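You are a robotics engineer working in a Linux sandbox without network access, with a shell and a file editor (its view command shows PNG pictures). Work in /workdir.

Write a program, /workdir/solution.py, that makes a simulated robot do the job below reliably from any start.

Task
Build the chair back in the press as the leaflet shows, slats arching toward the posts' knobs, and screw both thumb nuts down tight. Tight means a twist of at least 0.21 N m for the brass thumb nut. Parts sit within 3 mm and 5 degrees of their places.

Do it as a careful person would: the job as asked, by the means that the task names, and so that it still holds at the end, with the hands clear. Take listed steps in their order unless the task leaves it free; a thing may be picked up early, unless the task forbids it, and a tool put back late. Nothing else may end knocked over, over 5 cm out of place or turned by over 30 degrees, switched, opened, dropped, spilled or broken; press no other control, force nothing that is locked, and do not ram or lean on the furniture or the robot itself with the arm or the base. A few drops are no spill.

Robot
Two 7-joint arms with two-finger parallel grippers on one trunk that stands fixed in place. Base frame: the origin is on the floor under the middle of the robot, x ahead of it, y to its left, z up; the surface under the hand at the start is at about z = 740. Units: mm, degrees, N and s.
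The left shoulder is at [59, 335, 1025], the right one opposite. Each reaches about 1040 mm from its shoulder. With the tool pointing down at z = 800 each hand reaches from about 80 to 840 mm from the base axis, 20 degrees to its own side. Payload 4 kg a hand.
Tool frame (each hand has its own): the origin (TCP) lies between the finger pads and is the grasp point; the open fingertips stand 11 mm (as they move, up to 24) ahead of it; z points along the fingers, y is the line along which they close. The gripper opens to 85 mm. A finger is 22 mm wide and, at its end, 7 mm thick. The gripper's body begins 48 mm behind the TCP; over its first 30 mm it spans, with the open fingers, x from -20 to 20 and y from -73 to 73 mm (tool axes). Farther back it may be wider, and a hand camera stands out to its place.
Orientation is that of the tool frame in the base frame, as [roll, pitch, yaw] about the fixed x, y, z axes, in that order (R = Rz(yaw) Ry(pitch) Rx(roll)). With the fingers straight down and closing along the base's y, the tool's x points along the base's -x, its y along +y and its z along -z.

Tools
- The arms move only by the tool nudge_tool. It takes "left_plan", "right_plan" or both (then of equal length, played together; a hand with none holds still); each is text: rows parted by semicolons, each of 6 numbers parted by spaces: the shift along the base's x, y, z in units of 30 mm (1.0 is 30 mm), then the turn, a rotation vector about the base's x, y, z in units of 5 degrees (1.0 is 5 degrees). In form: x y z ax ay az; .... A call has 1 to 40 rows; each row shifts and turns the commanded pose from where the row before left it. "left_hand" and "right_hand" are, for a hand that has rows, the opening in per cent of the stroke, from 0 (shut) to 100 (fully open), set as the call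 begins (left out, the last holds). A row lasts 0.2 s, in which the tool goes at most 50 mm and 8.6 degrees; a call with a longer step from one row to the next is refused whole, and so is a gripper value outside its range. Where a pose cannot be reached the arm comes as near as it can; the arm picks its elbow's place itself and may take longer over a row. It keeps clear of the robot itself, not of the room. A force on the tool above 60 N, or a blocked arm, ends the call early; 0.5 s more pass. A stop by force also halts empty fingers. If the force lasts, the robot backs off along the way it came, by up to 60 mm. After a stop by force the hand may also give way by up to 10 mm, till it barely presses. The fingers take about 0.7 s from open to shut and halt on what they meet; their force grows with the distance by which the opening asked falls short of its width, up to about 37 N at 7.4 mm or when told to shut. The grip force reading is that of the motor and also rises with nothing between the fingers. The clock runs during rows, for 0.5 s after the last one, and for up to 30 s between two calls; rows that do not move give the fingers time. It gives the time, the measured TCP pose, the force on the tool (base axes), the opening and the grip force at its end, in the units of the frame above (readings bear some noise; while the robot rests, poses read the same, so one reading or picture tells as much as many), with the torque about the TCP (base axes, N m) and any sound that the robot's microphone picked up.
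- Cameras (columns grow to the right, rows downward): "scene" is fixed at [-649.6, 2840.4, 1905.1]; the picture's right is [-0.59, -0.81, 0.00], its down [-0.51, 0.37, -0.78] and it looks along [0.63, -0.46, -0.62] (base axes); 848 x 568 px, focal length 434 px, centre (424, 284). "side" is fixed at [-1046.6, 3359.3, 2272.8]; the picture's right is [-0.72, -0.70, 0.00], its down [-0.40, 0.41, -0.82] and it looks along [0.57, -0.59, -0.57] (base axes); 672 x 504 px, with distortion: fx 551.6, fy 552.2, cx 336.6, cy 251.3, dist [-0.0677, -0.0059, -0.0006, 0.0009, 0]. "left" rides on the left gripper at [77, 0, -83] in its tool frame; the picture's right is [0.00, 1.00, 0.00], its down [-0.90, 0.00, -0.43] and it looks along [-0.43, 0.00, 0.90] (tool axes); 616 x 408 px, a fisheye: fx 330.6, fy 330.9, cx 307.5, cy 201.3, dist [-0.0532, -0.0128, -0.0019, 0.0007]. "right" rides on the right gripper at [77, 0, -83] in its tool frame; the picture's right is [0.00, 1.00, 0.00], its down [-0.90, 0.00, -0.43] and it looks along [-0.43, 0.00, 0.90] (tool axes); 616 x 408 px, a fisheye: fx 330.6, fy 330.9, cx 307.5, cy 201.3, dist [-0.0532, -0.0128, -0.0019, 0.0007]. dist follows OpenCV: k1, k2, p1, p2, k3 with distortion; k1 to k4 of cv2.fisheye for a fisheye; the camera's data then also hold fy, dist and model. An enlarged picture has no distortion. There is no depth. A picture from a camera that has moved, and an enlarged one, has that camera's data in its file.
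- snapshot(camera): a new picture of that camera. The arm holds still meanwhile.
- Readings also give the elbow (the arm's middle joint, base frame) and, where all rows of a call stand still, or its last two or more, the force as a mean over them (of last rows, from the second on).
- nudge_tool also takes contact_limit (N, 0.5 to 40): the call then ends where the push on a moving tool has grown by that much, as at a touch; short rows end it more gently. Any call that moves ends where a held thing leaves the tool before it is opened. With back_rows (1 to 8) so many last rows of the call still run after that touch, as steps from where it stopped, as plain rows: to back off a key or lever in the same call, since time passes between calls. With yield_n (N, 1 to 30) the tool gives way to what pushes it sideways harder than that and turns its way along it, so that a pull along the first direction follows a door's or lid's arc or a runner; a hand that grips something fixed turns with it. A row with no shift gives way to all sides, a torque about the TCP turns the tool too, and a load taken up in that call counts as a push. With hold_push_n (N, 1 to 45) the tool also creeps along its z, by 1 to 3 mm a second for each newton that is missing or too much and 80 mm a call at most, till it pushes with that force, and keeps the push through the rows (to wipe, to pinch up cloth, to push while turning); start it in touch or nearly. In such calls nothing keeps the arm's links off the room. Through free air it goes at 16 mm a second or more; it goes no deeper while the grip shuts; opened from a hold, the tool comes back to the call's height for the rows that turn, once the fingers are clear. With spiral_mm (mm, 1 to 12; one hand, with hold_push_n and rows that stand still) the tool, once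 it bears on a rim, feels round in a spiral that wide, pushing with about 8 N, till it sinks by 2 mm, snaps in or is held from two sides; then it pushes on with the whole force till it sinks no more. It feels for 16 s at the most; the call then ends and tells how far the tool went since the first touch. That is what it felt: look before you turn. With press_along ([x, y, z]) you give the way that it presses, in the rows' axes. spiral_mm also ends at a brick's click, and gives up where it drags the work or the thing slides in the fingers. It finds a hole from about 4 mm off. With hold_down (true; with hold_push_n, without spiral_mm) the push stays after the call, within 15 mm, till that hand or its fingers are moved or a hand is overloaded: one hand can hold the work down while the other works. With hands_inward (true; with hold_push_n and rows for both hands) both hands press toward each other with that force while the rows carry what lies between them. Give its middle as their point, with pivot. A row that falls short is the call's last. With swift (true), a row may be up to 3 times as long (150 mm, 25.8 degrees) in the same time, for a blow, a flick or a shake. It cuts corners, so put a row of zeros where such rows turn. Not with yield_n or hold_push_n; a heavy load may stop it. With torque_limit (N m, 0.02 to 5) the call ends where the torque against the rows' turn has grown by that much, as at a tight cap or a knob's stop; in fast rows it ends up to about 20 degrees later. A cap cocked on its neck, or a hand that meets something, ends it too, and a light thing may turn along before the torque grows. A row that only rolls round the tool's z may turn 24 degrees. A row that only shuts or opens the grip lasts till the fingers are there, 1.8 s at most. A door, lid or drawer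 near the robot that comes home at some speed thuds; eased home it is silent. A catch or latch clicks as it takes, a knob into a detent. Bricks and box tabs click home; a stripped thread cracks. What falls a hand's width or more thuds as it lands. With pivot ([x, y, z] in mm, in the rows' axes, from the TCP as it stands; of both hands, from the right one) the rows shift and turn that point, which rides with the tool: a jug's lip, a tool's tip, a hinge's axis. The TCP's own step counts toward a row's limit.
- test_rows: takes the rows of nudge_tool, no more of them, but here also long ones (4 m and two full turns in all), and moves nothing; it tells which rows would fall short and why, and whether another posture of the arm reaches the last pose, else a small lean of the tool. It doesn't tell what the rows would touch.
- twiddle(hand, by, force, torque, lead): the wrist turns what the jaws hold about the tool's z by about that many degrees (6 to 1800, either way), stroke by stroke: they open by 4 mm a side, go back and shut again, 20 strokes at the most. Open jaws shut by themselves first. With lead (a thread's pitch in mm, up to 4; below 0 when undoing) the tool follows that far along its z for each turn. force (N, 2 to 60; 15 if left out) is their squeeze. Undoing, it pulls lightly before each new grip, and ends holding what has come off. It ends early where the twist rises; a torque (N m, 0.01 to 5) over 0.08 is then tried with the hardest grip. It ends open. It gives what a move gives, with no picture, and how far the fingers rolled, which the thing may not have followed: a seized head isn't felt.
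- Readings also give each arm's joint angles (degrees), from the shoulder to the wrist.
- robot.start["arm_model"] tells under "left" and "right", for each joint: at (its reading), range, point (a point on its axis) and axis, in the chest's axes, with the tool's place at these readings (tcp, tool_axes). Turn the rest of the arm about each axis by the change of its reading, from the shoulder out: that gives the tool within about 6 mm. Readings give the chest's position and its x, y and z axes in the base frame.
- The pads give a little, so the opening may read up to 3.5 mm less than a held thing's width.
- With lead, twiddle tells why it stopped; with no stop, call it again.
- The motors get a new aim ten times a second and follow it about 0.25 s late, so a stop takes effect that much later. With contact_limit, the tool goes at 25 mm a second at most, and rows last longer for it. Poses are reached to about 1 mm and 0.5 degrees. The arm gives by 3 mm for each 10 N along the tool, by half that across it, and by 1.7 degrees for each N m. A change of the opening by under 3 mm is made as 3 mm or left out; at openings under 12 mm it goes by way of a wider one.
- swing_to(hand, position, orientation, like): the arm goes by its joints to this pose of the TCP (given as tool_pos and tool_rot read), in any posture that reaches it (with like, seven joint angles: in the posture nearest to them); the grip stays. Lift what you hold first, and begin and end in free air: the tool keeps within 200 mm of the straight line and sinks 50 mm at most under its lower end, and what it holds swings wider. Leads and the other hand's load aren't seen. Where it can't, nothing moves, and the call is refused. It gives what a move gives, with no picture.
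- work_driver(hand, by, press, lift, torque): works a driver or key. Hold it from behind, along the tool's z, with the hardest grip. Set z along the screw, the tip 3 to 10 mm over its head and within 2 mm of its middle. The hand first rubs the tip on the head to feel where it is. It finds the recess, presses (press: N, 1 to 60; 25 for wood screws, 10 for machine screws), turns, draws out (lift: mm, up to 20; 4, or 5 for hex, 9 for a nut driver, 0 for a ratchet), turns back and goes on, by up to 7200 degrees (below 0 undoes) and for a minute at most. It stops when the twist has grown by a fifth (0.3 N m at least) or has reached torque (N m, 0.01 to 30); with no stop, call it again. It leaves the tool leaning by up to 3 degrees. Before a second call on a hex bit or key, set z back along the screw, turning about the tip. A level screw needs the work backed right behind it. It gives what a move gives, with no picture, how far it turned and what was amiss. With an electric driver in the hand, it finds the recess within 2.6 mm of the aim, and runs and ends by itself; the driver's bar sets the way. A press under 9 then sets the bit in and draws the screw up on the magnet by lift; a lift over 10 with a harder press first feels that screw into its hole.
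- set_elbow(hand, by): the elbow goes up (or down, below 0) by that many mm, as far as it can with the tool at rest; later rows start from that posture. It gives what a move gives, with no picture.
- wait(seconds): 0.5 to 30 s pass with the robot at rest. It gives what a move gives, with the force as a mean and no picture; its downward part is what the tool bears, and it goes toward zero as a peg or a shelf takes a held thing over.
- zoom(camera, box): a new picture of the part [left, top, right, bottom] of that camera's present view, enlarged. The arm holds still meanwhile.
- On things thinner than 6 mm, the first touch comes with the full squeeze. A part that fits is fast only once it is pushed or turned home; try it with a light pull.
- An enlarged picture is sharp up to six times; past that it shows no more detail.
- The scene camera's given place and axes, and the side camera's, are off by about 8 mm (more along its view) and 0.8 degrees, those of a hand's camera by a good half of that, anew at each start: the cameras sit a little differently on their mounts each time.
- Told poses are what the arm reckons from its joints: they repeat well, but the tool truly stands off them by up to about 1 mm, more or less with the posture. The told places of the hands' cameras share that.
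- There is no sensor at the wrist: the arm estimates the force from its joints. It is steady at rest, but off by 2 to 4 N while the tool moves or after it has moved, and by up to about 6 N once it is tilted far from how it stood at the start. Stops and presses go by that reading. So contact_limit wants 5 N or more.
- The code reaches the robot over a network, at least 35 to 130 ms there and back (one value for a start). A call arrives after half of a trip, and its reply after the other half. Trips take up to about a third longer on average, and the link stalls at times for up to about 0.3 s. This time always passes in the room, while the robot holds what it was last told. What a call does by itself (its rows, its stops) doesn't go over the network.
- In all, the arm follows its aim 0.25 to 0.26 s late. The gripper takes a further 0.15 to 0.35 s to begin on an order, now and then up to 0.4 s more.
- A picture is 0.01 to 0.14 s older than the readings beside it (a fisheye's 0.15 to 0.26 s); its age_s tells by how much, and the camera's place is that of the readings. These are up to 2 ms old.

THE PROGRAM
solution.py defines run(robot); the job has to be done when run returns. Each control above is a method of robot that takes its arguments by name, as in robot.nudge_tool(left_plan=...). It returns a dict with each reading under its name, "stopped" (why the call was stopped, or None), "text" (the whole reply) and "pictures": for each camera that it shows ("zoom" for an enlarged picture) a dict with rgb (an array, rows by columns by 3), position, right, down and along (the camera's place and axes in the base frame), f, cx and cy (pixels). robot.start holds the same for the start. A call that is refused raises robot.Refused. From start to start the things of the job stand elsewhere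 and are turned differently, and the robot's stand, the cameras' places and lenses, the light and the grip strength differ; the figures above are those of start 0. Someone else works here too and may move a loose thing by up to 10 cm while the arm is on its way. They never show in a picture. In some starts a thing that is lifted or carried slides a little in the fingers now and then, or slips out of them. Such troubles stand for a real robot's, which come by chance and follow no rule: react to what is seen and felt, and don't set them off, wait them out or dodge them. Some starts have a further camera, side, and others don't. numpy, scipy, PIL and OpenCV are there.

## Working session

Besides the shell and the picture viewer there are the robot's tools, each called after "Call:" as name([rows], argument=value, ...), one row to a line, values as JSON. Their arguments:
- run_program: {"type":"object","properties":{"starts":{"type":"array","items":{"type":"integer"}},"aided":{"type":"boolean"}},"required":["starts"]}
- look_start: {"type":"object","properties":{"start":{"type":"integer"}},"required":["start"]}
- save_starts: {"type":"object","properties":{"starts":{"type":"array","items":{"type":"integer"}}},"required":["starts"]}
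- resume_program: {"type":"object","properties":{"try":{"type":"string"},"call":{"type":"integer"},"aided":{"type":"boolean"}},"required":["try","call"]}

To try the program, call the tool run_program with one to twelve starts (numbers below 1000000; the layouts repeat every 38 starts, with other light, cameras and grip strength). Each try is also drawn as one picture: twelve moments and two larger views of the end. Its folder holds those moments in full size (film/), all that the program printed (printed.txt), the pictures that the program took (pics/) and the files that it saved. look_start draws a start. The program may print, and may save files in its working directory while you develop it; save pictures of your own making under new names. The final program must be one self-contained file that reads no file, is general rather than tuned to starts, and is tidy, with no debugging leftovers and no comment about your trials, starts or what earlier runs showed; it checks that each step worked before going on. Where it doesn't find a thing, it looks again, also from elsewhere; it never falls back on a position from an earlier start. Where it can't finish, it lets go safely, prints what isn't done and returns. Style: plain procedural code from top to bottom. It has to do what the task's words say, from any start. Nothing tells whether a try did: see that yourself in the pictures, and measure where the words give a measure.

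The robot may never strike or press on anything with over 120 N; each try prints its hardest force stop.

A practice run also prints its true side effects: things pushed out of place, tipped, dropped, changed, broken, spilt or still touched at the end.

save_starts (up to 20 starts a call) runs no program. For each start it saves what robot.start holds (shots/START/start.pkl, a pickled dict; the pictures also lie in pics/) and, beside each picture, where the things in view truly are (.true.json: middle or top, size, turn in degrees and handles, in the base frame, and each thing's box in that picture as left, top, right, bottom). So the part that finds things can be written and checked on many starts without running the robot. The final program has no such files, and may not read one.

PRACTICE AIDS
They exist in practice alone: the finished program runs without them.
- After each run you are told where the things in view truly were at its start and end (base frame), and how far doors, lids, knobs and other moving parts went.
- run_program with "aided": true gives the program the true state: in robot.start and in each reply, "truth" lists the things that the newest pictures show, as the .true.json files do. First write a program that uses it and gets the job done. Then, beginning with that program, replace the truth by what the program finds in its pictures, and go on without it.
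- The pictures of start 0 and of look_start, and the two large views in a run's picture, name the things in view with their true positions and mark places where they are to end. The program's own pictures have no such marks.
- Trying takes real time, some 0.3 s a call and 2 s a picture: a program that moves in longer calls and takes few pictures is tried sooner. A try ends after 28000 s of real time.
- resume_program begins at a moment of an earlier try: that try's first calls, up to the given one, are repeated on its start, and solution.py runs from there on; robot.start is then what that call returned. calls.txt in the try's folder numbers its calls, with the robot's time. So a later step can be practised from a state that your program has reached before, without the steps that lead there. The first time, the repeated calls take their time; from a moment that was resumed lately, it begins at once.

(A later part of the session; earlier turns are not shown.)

Call:
run_program(starts=[60,61,62,63,64,65,66,67,68,69,70,71], aided=true)

```text
start 60: the program ran to its end; ended at 1279 s after 739 calls; force stops 0; side effects: none; picture: runs/036_start60/film.png
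truly, at the start (base frame, mm): ash chair post middle [370.0, 18.0, 754.0], turned -89.0 degrees; ash chair post middle [420.0, -26.0, 754.0], turned -90.0 degrees; short oak rung middle [375.0, 400.0, 818.0], turned -80.0 degrees; short oak rung middle [429.0, 409.0, 818.0], turned -80.0 degrees; short oak rung middle [484.0, 418.0, 818.0], turned -80.0 degrees; arched cherry slat middle [387.0, 329.0, 818.0], turned -80.0 degrees; arched cherry slat middle [441.0, 338.0, 818.0], turned -80.0 degrees; arched cherry slat middle [495.0, 347.0, 818.0], turned -80.0 degrees; walnut saddle block middle [355.0, -247.0, 752.0], turned -10.0 degrees; walnut saddle block middle [343.0, -372.0, 752.0], turned 124.0 degrees; press bar middle [527.0, 20.0, 750.0], turned -92.0 degrees; steel washer middle [531.0, -287.0, 756.0], turned -94.0 degrees; steel washer middle [526.0, -357.0, 756.0], turned -94.0 degrees; brass thumb nut middle [436.0, -288.0, 747.0], turned -97.0 degrees; brass thumb nut middle [409.0, -350.0, 747.0], turned -112.0 degrees
truly, at the end (base frame, mm): ash chair post middle [603.0, 3.0, 782.0], turned -90.0 degrees; ash chair post middle [603.0, 3.0, 920.0], turned -90.0 degrees; short oak rung middle [603.0, 170.0, 851.0], turned -135.0 degrees; short oak rung middle [603.0, 110.0, 851.0], turned -150.0 degrees; short oak rung middle [603.0, 50.0, 851.0], turned -120.0 degrees; arched cherry slat middle [603.0, -21.0, 851.0], turned -90.0 degrees; arched cherry slat middle [603.0, -81.0, 850.0], turned -90.0 degrees; arched cherry slat middle [603.0, -141.0, 850.0], turned -90.0 degrees; walnut saddle block middle [603.0, 140.0, 934.0], turned 90.0 degrees; walnut saddle block middle [604.0, -105.0, 933.0], turned -91.0 degrees; press bar middle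 [603.0, 11.0, 955.0], turned -90.0 degrees; steel washer middle [604.0, 250.0, 967.0], turned -93.0 degrees; brass thumb nut middle [603.0, 250.0, 976.0], turned 11.0 degrees; brass thumb nut middle [603.0, -230.0, 975.0], turned 39.0 degrees
The chair back is in the press and both thumb nuts are tight.

start 61: the program ran to its end; ended at 1376 s after 857 calls; force stops 0; side effects: none; picture: runs/036_start61/film.png
truly, at the start (base frame, mm): ash chair post middle [497.0, -13.0, 754.0], turned -89.0 degrees; ash chair post middle [581.0, -29.0, 754.0], turned -98.0 degrees; short oak rung middle [590.0, 340.0, 818.0], turned -112.0 degrees; short oak rung middle [641.0, 319.0, 818.0], turned -112.0 degrees; short oak rung middle [692.0, 298.0, 818.0], turned -112.0 degrees; arched cherry slat middle [563.0, 273.0, 818.0], turned -112.0 degrees; arched cherry slat middle [614.0, 252.0, 818.0], turned -112.0 degrees; arched cherry slat middle [665.0, 231.0, 818.0], turned -112.0 degrees; walnut saddle block middle [619.0, -515.0, 752.0], turned -15.0 degrees; walnut saddle block middle [526.0, -442.0, 752.0], turned -112.0 degrees; press bar middle [669.0, -117.0, 750.0], turned -92.0 degrees; steel washer middle [773.0, -432.0, 756.0], turned -114.0 degrees; steel washer middle [744.0, -496.0, 756.0], turned -114.0 degrees; brass thumb nut middle [562.0, -503.0, 747.0], turned 115.0 degrees; brass thumb nut middle [578.0, -367.0, 747.0], turned 17.0 degrees
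truly, at the end (base frame, mm): ash chair post middle [753.0, -97.0, 782.0], turned -90.0 degrees; ash chair post middle [753.0, -98.0, 920.0], turned -90.0 degrees; short oak rung middle [753.0, 9.0, 851.0], turned -120.0 degrees; short oak rung middle [753.0, 69.0, 851.0], turned -105.0 degrees; short oak rung middle [753.0, -50.0, 851.0], turned -120.0 degrees; arched cherry slat middle [753.0, -122.0, 851.0], turned -90.0 degrees; arched cherry slat middle [753.0, -182.0, 851.0], turned -90.0 degrees; arched cherry slat middle [753.0, -242.0, 850.0], turned -90.0 degrees; walnut saddle block middle [753.0, 40.0, 934.0], turned 90.0 degrees; walnut saddle block middle [753.0, -206.0, 933.0], turned -90.0 degrees; press bar middle [754.0, -90.0, 955.0], turned -90.0 degrees; steel washer middle [753.0, -331.0, 966.0], turned -112.0 degrees; steel washer middle [753.0, 149.0, 967.0], turned -22.0 degrees; brass thumb nut middle [753.0, 150.0, 976.0], turned -16.0 degrees; brass thumb nut middle [753.0, -330.0, 975.0], turned -130.0 degrees
The chair back is in the press and both thumb nuts are tight.

start 62: the program ran to its end; ended at 1147 s after 694 calls; force stops 0; side effects: none; picture: runs/036_start62/film.png
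truly, at the start (base frame, mm): ash chair post middle [353.0, -105.0, 754.0], turned -87.0 degrees; ash chair post middle [463.0, 51.0, 754.0], turned -90.0 degrees; short oak rung middle [519.0, 421.0, 818.0], turned -106.0 degrees; short oak rung middle [572.0, 406.0, 818.0], turned -106.0 degrees; short oak rung middle [625.0, 391.0, 818.0], turned -106.0 degrees; arched cherry slat middle [500.0, 351.0, 818.0], turned -106.0 degrees; arched cherry slat middle [553.0, 336.0, 818.0], turned -106.0 degrees; arched cherry slat middle [606.0, 321.0, 818.0], turned -106.0 degrees; walnut saddle block middle [340.0, -387.0, 752.0], turned 97.0 degrees; walnut saddle block middle [482.0, -318.0, 752.0], turned 154.0 degrees; press bar middle [522.0, -10.0, 750.0], turned -93.0 degrees; steel washer middle [609.0, -343.0, 756.0], turned -92.0 degrees; steel washer middle [606.0, -412.0, 756.0], turned -92.0 degrees; brass thumb nut middle [402.0, -376.0, 747.0], turned 111.0 degrees; brass thumb nut middle [426.0, -208.0, 747.0], turned -99.0 degrees; parts block middle [563.0, 374.0, 751.0], turned -106.0 degrees
truly, at the end (base frame, mm): ash chair post middle [603.0, 3.0, 782.0], turned -90.0 degrees; ash chair post middle [604.0, 3.0, 920.0], turned -90.0 degrees; short oak rung middle [603.0, 170.0, 851.0], turned -150.0 degrees; short oak rung middle [603.0, 110.0, 851.0], turned -165.0 degrees; short oak rung middle [603.0, 50.0, 851.0], turned -151.0 degrees; arched cherry slat middle [603.0, -21.0, 851.0], turned -90.0 degrees; arched cherry slat middle [603.0, -81.0, 850.0], turned -90.0 degrees; arched cherry slat middle [604.0, -141.0, 850.0], turned -90.0 degrees; walnut saddle block middle [603.0, 139.0, 934.0], turned 89.0 degrees; walnut saddle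 block middle [604.0, -105.0, 933.0], turned -90.0 degrees; press bar middle [604.0, 9.0, 955.0], turned -90.0 degrees; steel washer middle [604.0, -230.0, 966.0], turned -67.0 degrees; steel washer middle [603.0, 250.0, 967.0], turned -22.0 degrees; brass thumb nut middle [603.0, -230.0, 975.0], turned 8.0 degrees; brass thumb nut middle [603.0, 250.0, 976.0], turned 58.0 degrees
The chair back is in the press and both thumb nuts are tight.

start 63: the program ran to its end; ended at 1332 s after 813 calls; force stops 0; side effects: none; picture: runs/036_start63/film.png
truly, at the start (base frame, mm): ash chair post middle [466.0, 49.0, 754.0], turned -91.0 degrees; ash chair post middle [551.0, -101.0, 754.0], turned -79.0 degrees; short oak rung middle [456.0, 398.0, 818.0], turned -63.0 degrees; short oak rung middle [506.0, 423.0, 818.0], turned -63.0 degrees; short oak rung middle [555.0, 447.0, 818.0], turned -63.0 degrees; arched cherry slat middle [489.0, 334.0, 818.0], turned -63.0 degrees; arched cherry slat middle [538.0, 358.0, 818.0], turned -63.0 degrees; arched cherry slat middle [587.0, 383.0, 818.0], turned -63.0 degrees; walnut saddle block middle [759.0, -279.0, 752.0], turned -20.0 degrees; walnut saddle block middle [415.0, -45.0, 752.0], turned -7.0 degrees; press bar middle [643.0, -24.0, 750.0], turned -91.0 degrees; steel washer middle [658.0, -325.0, 756.0], turned -90.0 degrees; steel washer middle [658.0, -395.0, 756.0], turned -90.0 degrees; brass thumb nut middle [485.0, -411.0, 747.0], turned 121.0 degrees; brass thumb nut middle [427.0, -298.0, 747.0], turned -52.0 degrees; parts block middle [520.0, 393.0, 751.0], turned -63.0 degrees
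truly, at the end (base frame, mm): ash chair post middle [703.0, 3.0, 782.0], turned -90.0 degrees; ash chair post middle [703.0, 3.0, 920.0], turned -90.0 degrees; short oak rung middle [703.0, 170.0, 851.0], turned -150.0 degrees; short oak rung middle [703.0, 110.0, 851.0], turned -109.0 degrees; short oak rung middle [703.0, 50.0, 851.0], turned -105.0 degrees; arched cherry slat middle [703.0, -141.0, 850.0], turned -90.0 degrees; arched cherry slat middle [703.0, -21.0, 851.0], turned -90.0 degrees; arched cherry slat middle [703.0, -81.0, 850.0], turned -90.0 degrees; walnut saddle block middle [703.0, -106.0, 933.0], turned -90.0 degrees; walnut saddle block middle [704.0, 140.0, 934.0], turned -90.0 degrees; press bar middle [704.0, 10.0, 955.0], turned -90.0 degrees; steel washer middle [703.0, 250.0, 968.0], turned -111.0 degrees; steel washer middle [703.0, -231.0, 966.0], turned -54.0 degrees; brass thumb nut middle [703.0, -230.0, 975.0], turned -47.0 degrees; brass thumb nut middle [703.0, 250.0, 977.0], turned -165.0 degrees
The chair back is in the press and both thumb nuts are tight.

start 64: the program ran to its end; ended at 1301 s after 818 calls; force stops 0; side effects: none; picture: runs/036_start64/film.png
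truly, at the start (base frame, mm): ash chair post middle [478.0, 70.0, 754.0], turned -88.0 degrees; ash chair post middle [565.0, -39.0, 754.0], turned -90.0 degrees; short oak rung middle [458.0, 399.0, 818.0], turned -78.0 degrees; short oak rung middle [511.0, 411.0, 818.0], turned -78.0 degrees; short oak rung middle [565.0, 423.0, 818.0], turned -78.0 degrees; arched cherry slat middle [473.0, 329.0, 818.0], turned -78.0 degrees; arched cherry slat middle [527.0, 340.0, 818.0], turned -78.0 degrees; arched cherry slat middle [580.0, 352.0, 818.0], turned -78.0 degrees; walnut saddle block middle [509.0, -259.0, 752.0], turned 171.0 degrees; walnut saddle block middle [460.0, -345.0, 752.0], turned -21.0 degrees; press bar middle [638.0, -14.0, 750.0], turned -91.0 degrees; steel washer middle [629.0, -334.0, 756.0], turned -96.0 degrees; steel washer middle [621.0, -403.0, 756.0], turned -96.0 degrees; brass thumb nut middle [457.0, -191.0, 747.0], turned 111.0 degrees; brass thumb nut middle [505.0, -412.0, 747.0], turned 2.0 degrees; parts block middle [518.0, 379.0, 751.0], turned -78.0 degrees
truly, at the end (base frame, mm): ash chair post middle [703.0, 3.0, 782.0], turned -90.0 degrees; ash chair post middle [704.0, 3.0, 920.0], turned -90.0 degrees; short oak rung middle [703.0, 170.0, 851.0], turned -165.0 degrees; short oak rung middle [703.0, 110.0, 851.0], turned -120.0 degrees; short oak rung middle [703.0, 50.0, 851.0], turned -120.0 degrees; arched cherry slat middle [703.0, -21.0, 851.0], turned -90.0 degrees; arched cherry slat middle [703.0, -81.0, 850.0], turned -90.0 degrees; arched cherry slat middle [703.0, -141.0, 850.0], turned -90.0 degrees; walnut saddle block middle [703.0, 139.0, 934.0], turned -90.0 degrees; walnut saddle block middle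 [704.0, -105.0, 933.0], turned 90.0 degrees; press bar middle [704.0, 10.0, 955.0], turned -90.0 degrees; steel washer middle [704.0, 250.0, 967.0], turned -110.0 degrees; brass thumb nut middle [703.0, 250.0, 976.0], turned -69.0 degrees; brass thumb nut middle [703.0, -230.0, 975.0], turned -171.0 degrees
The chair back is in the press and both thumb nuts are tight.

start 65: the program ran to its end; ended at 1798 s after 1596 calls; force stops 0; side effects: none; picture: runs/036_start65/film.png
truly, at the start (base frame, mm): ash chair post middle [455.0, 35.0, 754.0], turned -98.0 degrees; ash chair post middle [552.0, -75.0, 754.0], turned -92.0 degrees; short oak rung middle [550.0, 364.0, 818.0], turned -66.0 degrees; short oak rung middle [600.0, 387.0, 818.0], turned -66.0 degrees; short oak rung middle [650.0, 409.0, 818.0], turned -66.0 degrees; arched cherry slat middle [579.0, 298.0, 818.0], turned -66.0 degrees; arched cherry slat middle [629.0, 321.0, 818.0], turned -66.0 degrees; arched cherry slat middle [680.0, 343.0, 818.0], turned -66.0 degrees; walnut saddle block middle [489.0, -269.0, 752.0], turned 6.0 degrees; walnut saddle block middle [576.0, -326.0, 752.0], turned -127.0 degrees; press bar middle [611.0, -24.0, 750.0], turned -91.0 degrees; steel washer middle [740.0, -360.0, 756.0], turned -81.0 degrees; steel washer middle [751.0, -429.0, 756.0], turned -81.0 degrees; brass thumb nut middle [589.0, -416.0, 747.0], turned 161.0 degrees; brass thumb nut middle [524.0, -399.0, 747.0], turned -178.0 degrees
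truly, at the end (base frame, mm): ash chair post middle [703.0, -47.0, 782.0], turned -90.0 degrees; ash chair post middle [703.0, -47.0, 920.0], turned -90.0 degrees; short oak rung middle [703.0, 120.0, 851.0], turned -120.0 degrees; short oak rung middle [703.0, 60.0, 851.0], turned -90.0 degrees; short oak rung middle [703.0, 0.0, 851.0], turned -120.0 degrees; arched cherry slat middle [703.0, -191.0, 851.0], turned -90.0 degrees; arched cherry slat middle [703.0, -71.0, 851.0], turned -90.0 degrees; arched cherry slat middle [703.0, -131.0, 851.0], turned -90.0 degrees; walnut saddle block middle [703.0, 91.0, 934.0], turned 91.0 degrees; walnut saddle block middle [454.0, 22.0, 754.0], turned 172.0 degrees; press bar middle [641.0, -51.0, 931.0], turned -75.0 degrees; steel washer middle [740.0, -360.0, 756.0], turned -81.0 degrees; steel washer middle [751.0, -429.0, 756.0], turned -81.0 degrees; brass thumb nut middle [589.0, -416.0, 747.0], turned 161.0 degrees; brass thumb nut middle [524.0, -399.0, 747.0], turned -178.0 degrees
Not done: the saddles, the bar, the washers, the thumb nuts, tightening the nuts (found no free way for the saddle).

start 66: the program ran to its end; ended at 1255 s after 782 calls; force stops 0; side effects: none; picture: runs/036_start66/film.png
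truly, at the start (base frame, mm): ash chair post middle [452.0, -19.0, 754.0], turned -85.0 degrees; ash chair post middle [535.0, 27.0, 754.0], turned -91.0 degrees; short oak rung middle [499.0, 391.0, 818.0], turned -75.0 degrees; short oak rung middle [552.0, 405.0, 818.0], turned -75.0 degrees; short oak rung middle [605.0, 419.0, 818.0], turned -75.0 degrees; arched cherry slat middle [517.0, 322.0, 818.0], turned -75.0 degrees; arched cherry slat middle [570.0, 336.0, 818.0], turned -75.0 degrees; arched cherry slat middle [623.0, 350.0, 818.0], turned -75.0 degrees; walnut saddle block middle [435.0, -313.0, 752.0], turned -179.0 degrees; walnut saddle block middle [516.0, -403.0, 752.0], turned -83.0 degrees; press bar middle [590.0, 14.0, 750.0], turned -90.0 degrees; steel washer middle [719.0, -299.0, 756.0], turned -96.0 degrees; steel washer middle [712.0, -369.0, 756.0], turned -96.0 degrees; brass thumb nut middle [531.0, -326.0, 747.0], turned -64.0 degrees; brass thumb nut middle [644.0, -232.0, 747.0], turned 107.0 degrees; parts block middle [560.0, 374.0, 751.0], turned -75.0 degrees
truly, at the end (base frame, mm): ash chair post middle [703.0, 3.0, 782.0], turned -90.0 degrees; ash chair post middle [703.0, 3.0, 919.0], turned -90.0 degrees; short oak rung middle [703.0, 170.0, 851.0], turned -105.0 degrees; short oak rung middle [703.0, 110.0, 851.0], turned -120.0 degrees; short oak rung middle [703.0, 50.0, 851.0], turned -120.0 degrees; arched cherry slat middle [703.0, -21.0, 851.0], turned -90.0 degrees; arched cherry slat middle [703.0, -81.0, 850.0], turned -90.0 degrees; arched cherry slat middle [703.0, -141.0, 850.0], turned -90.0 degrees; walnut saddle block middle [704.0, 139.0, 934.0], turned -90.0 degrees; walnut saddle block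 middle [703.0, -106.0, 933.0], turned 90.0 degrees; press bar middle [704.0, 10.0, 955.0], turned -90.0 degrees; steel washer middle [703.0, -230.0, 966.0], turned -83.0 degrees; steel washer middle [704.0, 250.0, 967.0], turned 9.0 degrees; brass thumb nut middle [703.0, 250.0, 976.0], turned 35.0 degrees; brass thumb nut middle [703.0, -230.0, 975.0], turned -139.0 degrees
The chair back is in the press and both thumb nuts are tight.

start 67: the program ran to its end; ended at 1350 s after 884 calls; force stops 0; side effects: none; picture: runs/036_start67/film.png
truly, at the start (base frame, mm): ash chair post middle [358.0, -81.0, 754.0], turned -86.0 degrees; ash chair post middle [428.0, -42.0, 754.0], turned -87.0 degrees; short oak rung middle [364.0, 385.0, 818.0], turned -82.0 degrees; short oak rung middle [419.0, 392.0, 818.0], turned -82.0 degrees; short oak rung middle [473.0, 400.0, 818.0], turned -82.0 degrees; arched cherry slat middle [374.0, 314.0, 818.0], turned -82.0 degrees; arched cherry slat middle [428.0, 321.0, 818.0], turned -82.0 degrees; arched cherry slat middle [483.0, 329.0, 818.0], turned -82.0 degrees; walnut saddle block middle [491.0, -442.0, 752.0], turned 51.0 degrees; walnut saddle block middle [412.0, -355.0, 752.0], turned 123.0 degrees; press bar middle [491.0, -59.0, 750.0], turned -89.0 degrees; steel washer middle [587.0, -359.0, 756.0], turned -93.0 degrees; steel washer middle [583.0, -429.0, 756.0], turned -93.0 degrees; brass thumb nut middle [653.0, -392.0, 747.0], turned 12.0 degrees; brass thumb nut middle [336.0, -429.0, 747.0], turned -158.0 degrees
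truly, at the end (base frame, mm): ash chair post middle [603.0, -47.0, 782.0], turned -90.0 degrees; ash chair post middle [603.0, -47.0, 920.0], turned -90.0 degrees; short oak rung middle [603.0, 120.0, 851.0], turned -165.0 degrees; short oak rung middle [603.0, 60.0, 851.0], turned -120.0 degrees; short oak rung middle [603.0, 0.0, 851.0], turned -120.0 degrees; arched cherry slat middle [603.0, -71.0, 851.0], turned -90.0 degrees; arched cherry slat middle [603.0, -191.0, 850.0], turned -90.0 degrees; arched cherry slat middle [603.0, -131.0, 851.0], turned -90.0 degrees; walnut saddle block middle [603.0, -155.0, 933.0], turned 90.0 degrees; walnut saddle block middle [603.0, 90.0, 934.0], turned 91.0 degrees; press bar middle [604.0, -39.0, 955.0], turned -90.0 degrees; steel washer middle [603.0, 199.0, 967.0], turned -20.0 degrees; brass thumb nut middle [603.0, -280.0, 975.0], turned -165.0 degrees; brass thumb nut middle [603.0, 200.0, 976.0], turned 72.0 degrees
The chair back is in the press and both thumb nuts are tight.

start 68: the program ran to its end; ended at 1296 s after 788 calls; force stops 0; side effects: none; picture: runs/036_start68/film.png
truly, at the start (base frame, mm): ash chair post middle [388.0, -138.0, 754.0], turned -89.0 degrees; ash chair post middle [462.0, -42.0, 754.0], turned -87.0 degrees; short oak rung middle [458.0, 388.0, 818.0], turned -109.0 degrees; short oak rung middle [510.0, 371.0, 818.0], turned -109.0 degrees; short oak rung middle [562.0, 353.0, 818.0], turned -109.0 degrees; arched cherry slat middle [434.0, 320.0, 818.0], turned -109.0 degrees; arched cherry slat middle [486.0, 303.0, 818.0], turned -109.0 degrees; arched cherry slat middle [539.0, 285.0, 818.0], turned -109.0 degrees; walnut saddle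 block middle [415.0, -442.0, 752.0], turned 157.0 degrees; walnut saddle block middle [519.0, -419.0, 752.0], turned 36.0 degrees; press bar middle [533.0, -81.0, 750.0], turned -92.0 degrees; steel washer middle [616.0, -353.0, 756.0], turned -91.0 degrees; steel washer middle [615.0, -423.0, 756.0], turned -91.0 degrees; brass thumb nut middle [685.0, -351.0, 747.0], turned 52.0 degrees; brass thumb nut middle [684.0, -461.0, 747.0], turned -122.0 degrees; parts block middle [499.0, 339.0, 751.0], turned -109.0 degrees
truly, at the end (base frame, mm): ash chair post middle [653.0, -47.0, 782.0], turned -90.0 degrees; ash chair post middle [653.0, -47.0, 920.0], turned -90.0 degrees; short oak rung middle [653.0, 120.0, 851.0], turned -165.0 degrees; short oak rung middle [653.0, -1.0, 851.0], turned -150.0 degrees; short oak rung middle [653.0, 60.0, 851.0], turned -165.0 degrees; arched cherry slat middle [653.0, -191.0, 850.0], turned -90.0 degrees; arched cherry slat middle [653.0, -131.0, 851.0], turned -90.0 degrees; arched cherry slat middle [653.0, -71.0, 851.0], turned -90.0 degrees; walnut saddle block middle [652.0, 89.0, 934.0], turned -90.0 degrees; walnut saddle block middle [654.0, -154.0, 933.0], turned 90.0 degrees; press bar middle [654.0, -41.0, 955.0], turned -90.0 degrees; steel washer middle [654.0, 199.0, 967.0], turned -147.0 degrees; steel washer middle [653.0, -280.0, 966.0], turned -67.0 degrees; brass thumb nut middle [653.0, 200.0, 976.0], turned 105.0 degrees; brass thumb nut middle [653.0, -280.0, 975.0], turned 139.0 degrees
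The chair back is in the press and both thumb nuts are tight.

start 69: the program ran to its end; ended at 1160 s after 677 calls; force stops 0; side effects: none; picture: runs/036_start69/film.png
truly, at the start (base frame, mm): ash chair post middle [350.0, 60.0, 754.0], turned -92.0 degrees; ash chair post middle [424.0, -77.0, 754.0], turned -88.0 degrees; short oak rung middle [379.0, 421.0, 818.0], turned -103.0 degrees; short oak rung middle [433.0, 409.0, 818.0], turned -103.0 degrees; short oak rung middle [487.0, 397.0, 818.0], turned -103.0 degrees; arched cherry slat middle [363.0, 351.0, 818.0], turned -103.0 degrees; arched cherry slat middle [417.0, 339.0, 818.0], turned -103.0 degrees; arched cherry slat middle [471.0, 327.0, 818.0], turned -103.0 degrees; walnut saddle block middle [331.0, -378.0, 752.0], turned -164.0 degrees; walnut saddle block middle [525.0, -341.0, 752.0], turned 16.0 degrees; press bar middle [502.0, -8.0, 750.0], turned -87.0 degrees; steel washer middle [597.0, -319.0, 756.0], turned -72.0 degrees; steel washer middle [618.0, -386.0, 756.0], turned -72.0 degrees; brass thumb nut middle [408.0, -342.0, 747.0], turned -81.0 degrees; brass thumb nut middle [690.0, -332.0, 747.0], turned 101.0 degrees; parts block middle [426.0, 377.0, 751.0], turned -103.0 degrees
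truly, at the end (base frame, mm): ash chair post middle [603.0, 3.0, 782.0], turned -90.0 degrees; ash chair post middle [603.0, 3.0, 919.0], turned -90.0 degrees; short oak rung middle [603.0, 170.0, 851.0], turned -135.0 degrees; short oak rung middle [603.0, 110.0, 851.0], turned -150.0 degrees; short oak rung middle [603.0, 50.0, 851.0], turned -135.0 degrees; arched cherry slat middle [603.0, -21.0, 851.0], turned -90.0 degrees; arched cherry slat middle [603.0, -81.0, 850.0], turned -90.0 degrees; arched cherry slat middle [603.0, -141.0, 850.0], turned -90.0 degrees; walnut saddle block middle [603.0, -106.0, 933.0], turned 90.0 degrees; walnut saddle block middle [603.0, 139.0, 934.0], turned 90.0 degrees; press bar middle [603.0, 9.0, 955.0], turned -90.0 degrees; steel washer middle [604.0, 249.0, 967.0], turned -158.0 degrees; brass thumb nut middle [603.0, 250.0, 976.0], turned -42.0 degrees; brass thumb nut middle [603.0, -230.0, 975.0], turned -92.0 degrees
The chair back is in the press and both thumb nuts are tight.

start 70: the program ran to its end; ended at 1290 s after 768 calls; force stops 0; side effects: none; picture: runs/036_start70/film.png
truly, at the start (base frame, mm): ash chair post middle [397.0, -119.0, 754.0], turned -92.0 degrees; ash chair post middle [460.0, -44.0, 754.0], turned -90.0 degrees; short oak rung middle [479.0, 388.0, 818.0], turned -111.0 degrees; short oak rung middle [531.0, 368.0, 818.0], turned -111.0 degrees; short oak rung middle [582.0, 348.0, 818.0], turned -111.0 degrees; arched cherry slat middle [453.0, 321.0, 818.0], turned -111.0 degrees; arched cherry slat middle [504.0, 301.0, 818.0], turned -111.0 degrees; arched cherry slat middle [556.0, 281.0, 818.0], turned -111.0 degrees; walnut saddle block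 middle [473.0, -354.0, 752.0], turned -107.0 degrees; walnut saddle block middle [428.0, -423.0, 752.0], turned 61.0 degrees; press bar middle [540.0, -50.0, 750.0], turned -93.0 degrees; steel washer middle [613.0, -354.0, 756.0], turned -87.0 degrees; steel washer middle [617.0, -424.0, 756.0], turned -87.0 degrees; brass thumb nut middle [690.0, -444.0, 747.0], turned -42.0 degrees; brass thumb nut middle [531.0, -416.0, 747.0], turned 120.0 degrees; parts block middle [519.0, 337.0, 751.0], turned -111.0 degrees
truly, at the end (base frame, mm): ash chair post middle [653.0, -48.0, 782.0], turned -90.0 degrees; ash chair post middle [653.0, -48.0, 920.0], turned -90.0 degrees; short oak rung middle [653.0, 119.0, 851.0], turned -165.0 degrees; short oak rung middle [653.0, 59.0, 851.0], turned 180.0 degrees; short oak rung middle [653.0, -1.0, 851.0], turned -150.0 degrees; arched cherry slat middle [653.0, -192.0, 850.0], turned -90.0 degrees; arched cherry slat middle [653.0, -132.0, 851.0], turned -90.0 degrees; arched cherry slat middle [653.0, -72.0, 851.0], turned -90.0 degrees; walnut saddle block middle [653.0, -155.0, 933.0], turned -90.0 degrees; walnut saddle block middle [653.0, 89.0, 934.0], turned -90.0 degrees; press bar middle [654.0, -40.0, 955.0], turned -90.0 degrees; steel washer middle [654.0, -281.0, 966.0], turned -80.0 degrees; steel washer middle [653.0, 199.0, 968.0], turned -24.0 degrees; brass thumb nut middle [653.0, -280.0, 975.0], turned 126.0 degrees; brass thumb nut middle [653.0, 200.0, 977.0], turned 14.0 degrees
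The chair back is in the press and both thumb nuts are tight.

start 71: the program ran to its end; ended at 906 s after 695 calls; force stops 0; side effects: none; picture: runs/036_start71/film.png
truly, at the start (base frame, mm): ash chair post middle [446.0, -88.0, 754.0], turned -95.0 degrees; ash chair post middle [542.0, -61.0, 754.0], turned -92.0 degrees; short oak rung middle [463.0, 333.0, 818.0], turned -91.0 degrees; short oak rung middle [518.0, 332.0, 818.0], turned -91.0 degrees; short oak rung middle [573.0, 331.0, 818.0], turned -91.0 degrees; arched cherry slat middle [462.0, 261.0, 818.0], turned -91.0 degrees; arched cherry slat middle [517.0, 260.0, 818.0], turned -91.0 degrees; arched cherry slat middle [572.0, 259.0, 818.0], turned -91.0 degrees; walnut saddle block middle [470.0, -483.0, 752.0], turned 25.0 degrees; walnut saddle block middle [545.0, -449.0, 752.0], turned 158.0 degrees; press bar middle [624.0, -122.0, 750.0], turned -93.0 degrees; steel washer middle [655.0, -435.0, 756.0], turned -89.0 degrees; steel washer middle [657.0, -505.0, 756.0], turned -89.0 degrees; brass thumb nut middle [454.0, -333.0, 747.0], turned 51.0 degrees; brass thumb nut middle [730.0, -384.0, 747.0], turned 56.0 degrees
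truly, at the end (base frame, mm): ash chair post middle [703.0, -97.0, 782.0], turned -90.0 degrees; ash chair post middle [703.0, -97.0, 920.0], turned -90.0 degrees; short oak rung middle [703.0, 70.0, 851.0], turned -90.0 degrees; short oak rung middle [703.0, 10.0, 851.0], turned -103.0 degrees; short oak rung middle [703.0, -50.0, 851.0], turned -103.0 degrees; arched cherry slat middle [703.0, -241.0, 851.0], turned -90.0 degrees; arched cherry slat middle [703.0, -181.0, 851.0], turned -90.0 degrees; arched cherry slat middle [703.0, -121.0, 851.0], turned -90.0 degrees; walnut saddle block middle [703.0, -205.0, 934.0], turned 90.0 degrees; walnut saddle block middle [916.0, 168.0, 752.0], turned -147.0 degrees; press bar middle [703.0, -90.0, 952.0], turned 90.0 degrees; steel washer middle [655.0, -435.0, 756.0], turned -89.0 degrees; steel washer middle [657.0, -505.0, 756.0], turned -89.0 degrees; brass thumb nut middle [454.0, -333.0, 747.0], turned 51.0 degrees; brass thumb nut middle [730.0, -384.0, 747.0], turned 56.0 degrees
Not done: the saddles, the bar, the washers, the thumb nuts, tightening the nuts (found no way to take a saddle).
```

```bash
cd /workdir && cat /tmp/bash_jobs.1000/f5e85d84f59b/stdout | cut -c1-160 | tail -45; for s in 60 61 62 63 64 65 66 67 68 69 70 71; do echo "--- $s"; grep -E '!!|SWING OFF|REFUSED|Traceback' runs/036_start$s/log.txt | cut -c1-150 | head -8; done
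```

```text
0 px604 py11 OK cpu 47 clock 818 sw 94 short 0 pol1 rul1 rul0 rul0 sll3 sll2 sll1 por2 sar3 sar1 bal2 wal4 war1 nul3 l0/60/180 nur2 r0/90/180 
1 px799 py-42 ['Not done: the lower post, the rungs, the slats, the upper post, the saddles, the bar, the washers, the thumb nuts, tightening the nuts (the post
2 px702 py8 OK cpu 49 clock 883 sw 95 short 0 por4 rul1 rul1 rul1 sll6 slr5 slr4 por3 sal4 sar3 bar5 war4 war1 nur4 l30/60/120 nur2 r15/60/120 {'drag bar': 1, '
3 px699 py10 OK cpu 71 clock 867 sw 93 short 0 pol3 rul1 rul1 rul1 sll5 sll4 sll3 pol4 sal4 sar3 bal4 wal5 war1 nul4 l15/30/90 nur1 r15/60/120 
4 px753 py-43 OK cpu 44 clock 934 sw 106 short 0 por6 rul2 rul1 rul1 sll8 sll5 sll4 por6 sar7 sar2 bar10 war4 war2 nul4 l30/30/90 nur2 r45/30/90 {'drag saddle 1
5 px712 py-36 OK cpu 65 clock 861 sw 90 short 0 por4 rul1 rul0 rul0 sll6 sll4 sll3 por5 sar5 sar3 bar5 war6 war1 nul1 l30/30/90 nur1 r30/60/120 
6 px650 py-43 OK cpu 42 clock 827 sw 88 short 0 por1 rul1 rul0 rul0 slr4 sll4 sll2 por3 sal3 sar2 bal3 war5 war1 nul3 l15/30/120 nur2 r0/90/180 
7 px748 py7 OK cpu 59 clock 887 sw 97 short 0 pol6 rul1 rul1 rul1 sll5 sll4 sll3 por6 sal4 sar4 bar10 war5 war2 nul2 l30/30/90 nur1 r30/60/90 
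8 px609 py-91 OK cpu 46 clock 826 sw 96 short 0 por1 rul1 rul1 rul0 slr3 slr3 sll2 por2 sar2 sar2 bar2 war3 war1 nur3 l15/60/180 nur2 r0/90/180 
9 px654 py-39 OK cpu 65 clock 832 sw 88 short 0 por2 rul1 rul0 rul0 sll5 sll4 sll2 por3 sar2 sar2 bal3 war5 war1 nur3 l15/30/120 nur2 r15/60/120 
10 px650 py14 OK cpu 44 clock 824 sw 91 short 0 pol2 rul1 rul0 rul1 sll5 sll2 sll2 pol2 sal2 sar2 bar4 wal5 war2 nul3 l15/30/120 nur2 r15/90/180 
11 px754 py8 OK cpu 57 clock 873 sw 83 short 0 pol6 rul1 rul1 rul1 sll5 sll4 sll4 por6 sal3 sar4 bar13 wal7 war2 nul2 l30/30/90 nur2 r30/60/90 
12 px649 py-39 OK cpu 40 clock 821 sw 89 short 0 por2 rul1 rul0 rul0 sll5 sll4 sll3 por3 sar2 sar2 bar2 war5 war1 nur3 l15/30/120 nur1 r0/60/180 
13 px604 py-45 OK cpu 73 clock 808 sw 91 short 0 por2 rul1 rul0 rul0 sll3 sll2 sll1 por1 sar3 sar1 bar1 war4 war1 nur3 l0/60/180 nur1 r0/90/180 
14 px701 py8 OK cpu 40 clock 852 sw 91 short 0 por3 rul1 rul1 rul1 sll6 slr5 slr4 por2 sal3 sar2 bal5 war6 war1 nul2 l30/60/120 nur2 r15/60/120 
15 px753 py-38 OK cpu 59 clock 907 sw 99 short 0 por7 rul2 rul1 rul1 sll8 sll6 sll5 por7 sar7 sar3 bar9 war5 war2 nur4 l30/30/90 nur15 r45/30/90 
16 px596 py-35 OK cpu 45 clock 808 sw 94 short 0 pol1 rul1 rul0 rul0 sll3 sll2 sll1 por2 sar2 sar1 bar1 war3 war1 nur3 l0/60/180 nur2 r0/90/180 
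17 px603 py-39 OK cpu 75 clock 818 sw 94 short 0 pol1 rul1 rul1 rul1 slr3 slr2 sll2 por1 sal3 sar1 bar1 war4 war1 nur3 l0/60/180 nur3 r0/90/180 
18 px755 py-93 ['Not done: the bar, the washers, the thumb nuts, tightening the nuts (the bar did not stay in its place).'] cpu 1677 clock 728 sw 121 short 0 po
19 px601 py10 OK cpu 77 clock 811 sw 90 short 0 pol1 rul1 rul0 rul0 sll3 sll1 sll1 pol1 sal2 sar2 bal2 wal5 war2 nul3 l0/60/180 nur2 r0/90/180 
20 px749 py9 OK cpu 57 clock 899 sw 100 short 0 pol6 rul1 rul1 rul1 sll5 sll4 sll3 por7 sar10 sar6 bal9 wal7 war1 nul3 l30/30/90 nur2 r30/60/90 
21 px705 py7 OK cpu 58 clock 861 sw 98 short 0 pol4 rul1 rul1 rul0 sll4 sll3 sll2 por4 sar5 sar8 bar4 wal6 war1 nul3 l30/60/120 nur2 r15/60/120 
22 px602 py11 OK cpu 46 clock 796 sw 84 short 0 pol1 rul1 rul1 rul1 sll2 sll1 sll1 pol1 sal2 sar2 bar4 wal2 war1 nul2 l0/60/180 nur2 r0/90/180 
23 px745 py-100 OK cpu 54 clock 899 sw 100 short 0 por5 rul2 rul1 rul1 sll14 slr7 slr6 por5 sar4 sar3 bar8 war3 war1 nur3 l30/30/90 nur2 r30/30/90 
24 px599 py5 OK cpu 44 clock 800 sw 91 short 0 por1 rul1 rul0 rul0 sll2 sll1 sll1 pol1 sal3 sar1 bar2 war5 war1 nul2 l0/60/180 nur2 r0/90/180 
25 px705 py13 OK cpu 58 clock 846 sw 87 short 0 pol3 rul1 rul1 rul1 slr4 sll4 sll2 por4 sal2 sar4 bar4 wal5 war1 nul3 l30/60/120 nur2 r15/60/120 {'drag bar': 1,
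26 px702 py10 OK cpu 53 clock 865 sw 95 short 0 pol3 rul1 rul1 rul1 sll5 sll4 sll4 por5 sal3 sar2 bar4 wal4 war1 nul2 l30/60/120 nur1 r15/60/120 {'drag bar': 1,
27 px701 py-41 OK cpu 51 clock 863 sw 88 short 0 por3 rul1 rul1 rul1 slr5 sll4 sll3 por4 sal3 sar2 bal5 war5 war1 nur3 l30/30/90 nur2 r15/60/120 
28 px701 py7 OK cpu 46 clock 857 sw 94 short 0 pol3 rul1 rul1 rul1 sll5 sll4 sll3 pol4 sal3 sar3 bar4 war5 war2 nul3 l30/60/120 nur2 r15/60/120 
29 px604 py-42 OK cpu 56 clock 818 sw 94 short 0 pol1 rul1 rul1 rul1 slr3 slr3 sll2 por1 sar3 sar2 bar1 war3 war1 nur3 l0/60/180 nur1 r0/90/180 
30 px648 py-42 OK cpu 41 clock 833 sw 91 short 0 por2 rul1 rul0 rul0 slr4 slr2 sll2 por2 sar3 sar1 bal2 war4 war1 nur3 l15/30/120 nur2 r0/90/180 
31 px601 py6 OK cpu 58 clock 815 sw 92 short 0 pol1 rul1 rul1 rul1 sll2 sll2 sll2 pol1 sar3 sar2 bal2 wal4 war2 nul3 l0/60/180 nur1 r0/90/180 
32 px651 py-40 OK cpu 40 clock 828 sw 88 short 0 por2 rul1 rul1 rul0 slr5 slr2 sll2 por3 sar3 sar2 bar2 war5 war1 nur3 l15/30/120 nur1 r0/90/180 
33 px700 py-95 OK cpu 48 clock 879 sw 91 short 0 por3 rul1 rul1 rul1 slr4 slr4 slr3 por2 sar4 sar2 bar5 war4 war1 nul3 l30/30/90 nur6 r15/30/90 
34 px701 py6 OK cpu 37 clock 849 sw 88 short 0 pol3 rul1 rul1 rul1 sll6 slr4 sll3 por4 sal5 sar2 bal4 wal5 war1 nul4 l30/60/120 nur1 r15/60/120 
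35 px698 py11 OK cpu 61 clock 853 sw 91 short 0 por4 rul1 rul0 rul0 sll5 sll3 sll3 pol4 sal4 sar4 bal4 wal5 war2 nul3 l30/60/120 nur2 r15/60/120 
36 px651 py8 OK cpu 37 clock 842 sw 95 short 0 pol1 rul1 rul0 rul1 sll3 sll2 sll1 pol2 sal2 sar2 bal2 wal6 war1 nul3 l15/30/120 nur3 r15/60/120 
37 px704 py8 OK cpu 50 clock 861 sw 100 short 0 pol3 rul1 rul1 rul1 sll5 sll4 sll3 por4 sal3 sar3 bar4 wal6 war1 nul3 l45/60/120 nur2 r15/60/120 
--- 60
  !! take raised Trouble('could not get hold of the nut')
  !! build raised Trouble('could not get hold of the nut')
--- 61
  SWING OFF left [ 28.  -1.  21. 100.  22.  57. -39.] [ 41.  -2.  33. 100.  23.  57. -40.]
  SWING OFF left [-35. -20.   0.  95.   0.  80.   0.] [ 41.  -2.  33. 100.  23.  57. -40.]
--- 62
  SWING OFF right [111.  -1. 105. 110.  -1.  51. 156.] [102.  -6.  90. 110.   8.  51. 146.]
  SWING OFF right [111.  -1. 105. 110.  -1.  51. 156.] [103.  -8.  89. 110.  11.  51. 143.]
  SWING OFF right [111.  -1. 105. 110.  -1.  51. 156.] [104. -10.  88. 110.  14.  52. 140.]
  SWING OFF right [111.  -1. 105. 110.  -1.  51. 156.] [105. -11.  87. 110.  16.  52. 138.]
--- 63
--- 64
  !! take raised Trouble('the post is not where it was')
  !! build raised Trouble('the post is not where it was')
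  !! go raised Trouble('cannot reach there for the saddle')
  !! put raised Trouble('cannot reach there for the saddle')
  !! build raised Trouble('cannot reach there for the saddle')
  !! go raised Trouble('cannot reach there for the saddle')
  !! set_down raised Trouble('cannot reach there for the saddle')
--- 65
  !! put raised Trouble('the saddle would not go into its place')
  !! build raised Trouble('the saddle would not go into its place')
  !! go raised Trouble('cannot reach there for the saddle')
  !! set_down raised Trouble('cannot reach there for the saddle')
  !! put raised Trouble('the bar slipped out of the fingers')
  !! build raised Trouble('the bar slipped out of the fingers')
   REFUSED swing_to it found no way there; nothing moved {'position': [503.0, -3.0, 869.0], 'like': [97.0, 56.0, 58.0, 108.0, 14.0, 19.0, -86.0], 'ori
  SWING OFF left [ 97.  56.  58. 108.  14.  19. -86.] [ 63.  29.  41.  96.   2.  31. -25.]
--- 66
  !! go raised Trouble('cannot reach there for the saddle')
  !! put raised Trouble('cannot reach there for the saddle')
  !! build raised Trouble('cannot reach there for the saddle')
  !! go raised Trouble('cannot reach there for the saddle')
  !! set_down raised Trouble('cannot reach there for the saddle')
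--- 67
  !! take raised Trouble('the nut is not where it was')
  !! build raised Trouble('the nut is not where it was')
--- 68
  !! take raised Trouble('the bar is not where it was')
  !! build raised Trouble('the bar is not where it was')
--- 69
--- 70
--- 71
  !! take raised Trouble('could not get hold of the saddle')
  !! build raised Trouble('could not get hold of the saddle')
  !! go raised Trouble('stopped (right hand): the held thing left the tool; the commanded pose is now the measured one')
  !! put raised Trouble('stopped (right hand): the held thing left the tool; the commanded pose is now the measured one')
  !! build raised Trouble('stopped (right hand): the held thing left the tool; the commanded pose is now the measured one')
  !! audit raised Trouble('a saddle is not in its place')
  !! build raised Trouble('a saddle is not in its place')
  !! plan_drag raised Trouble('found no way to take a saddle')
```

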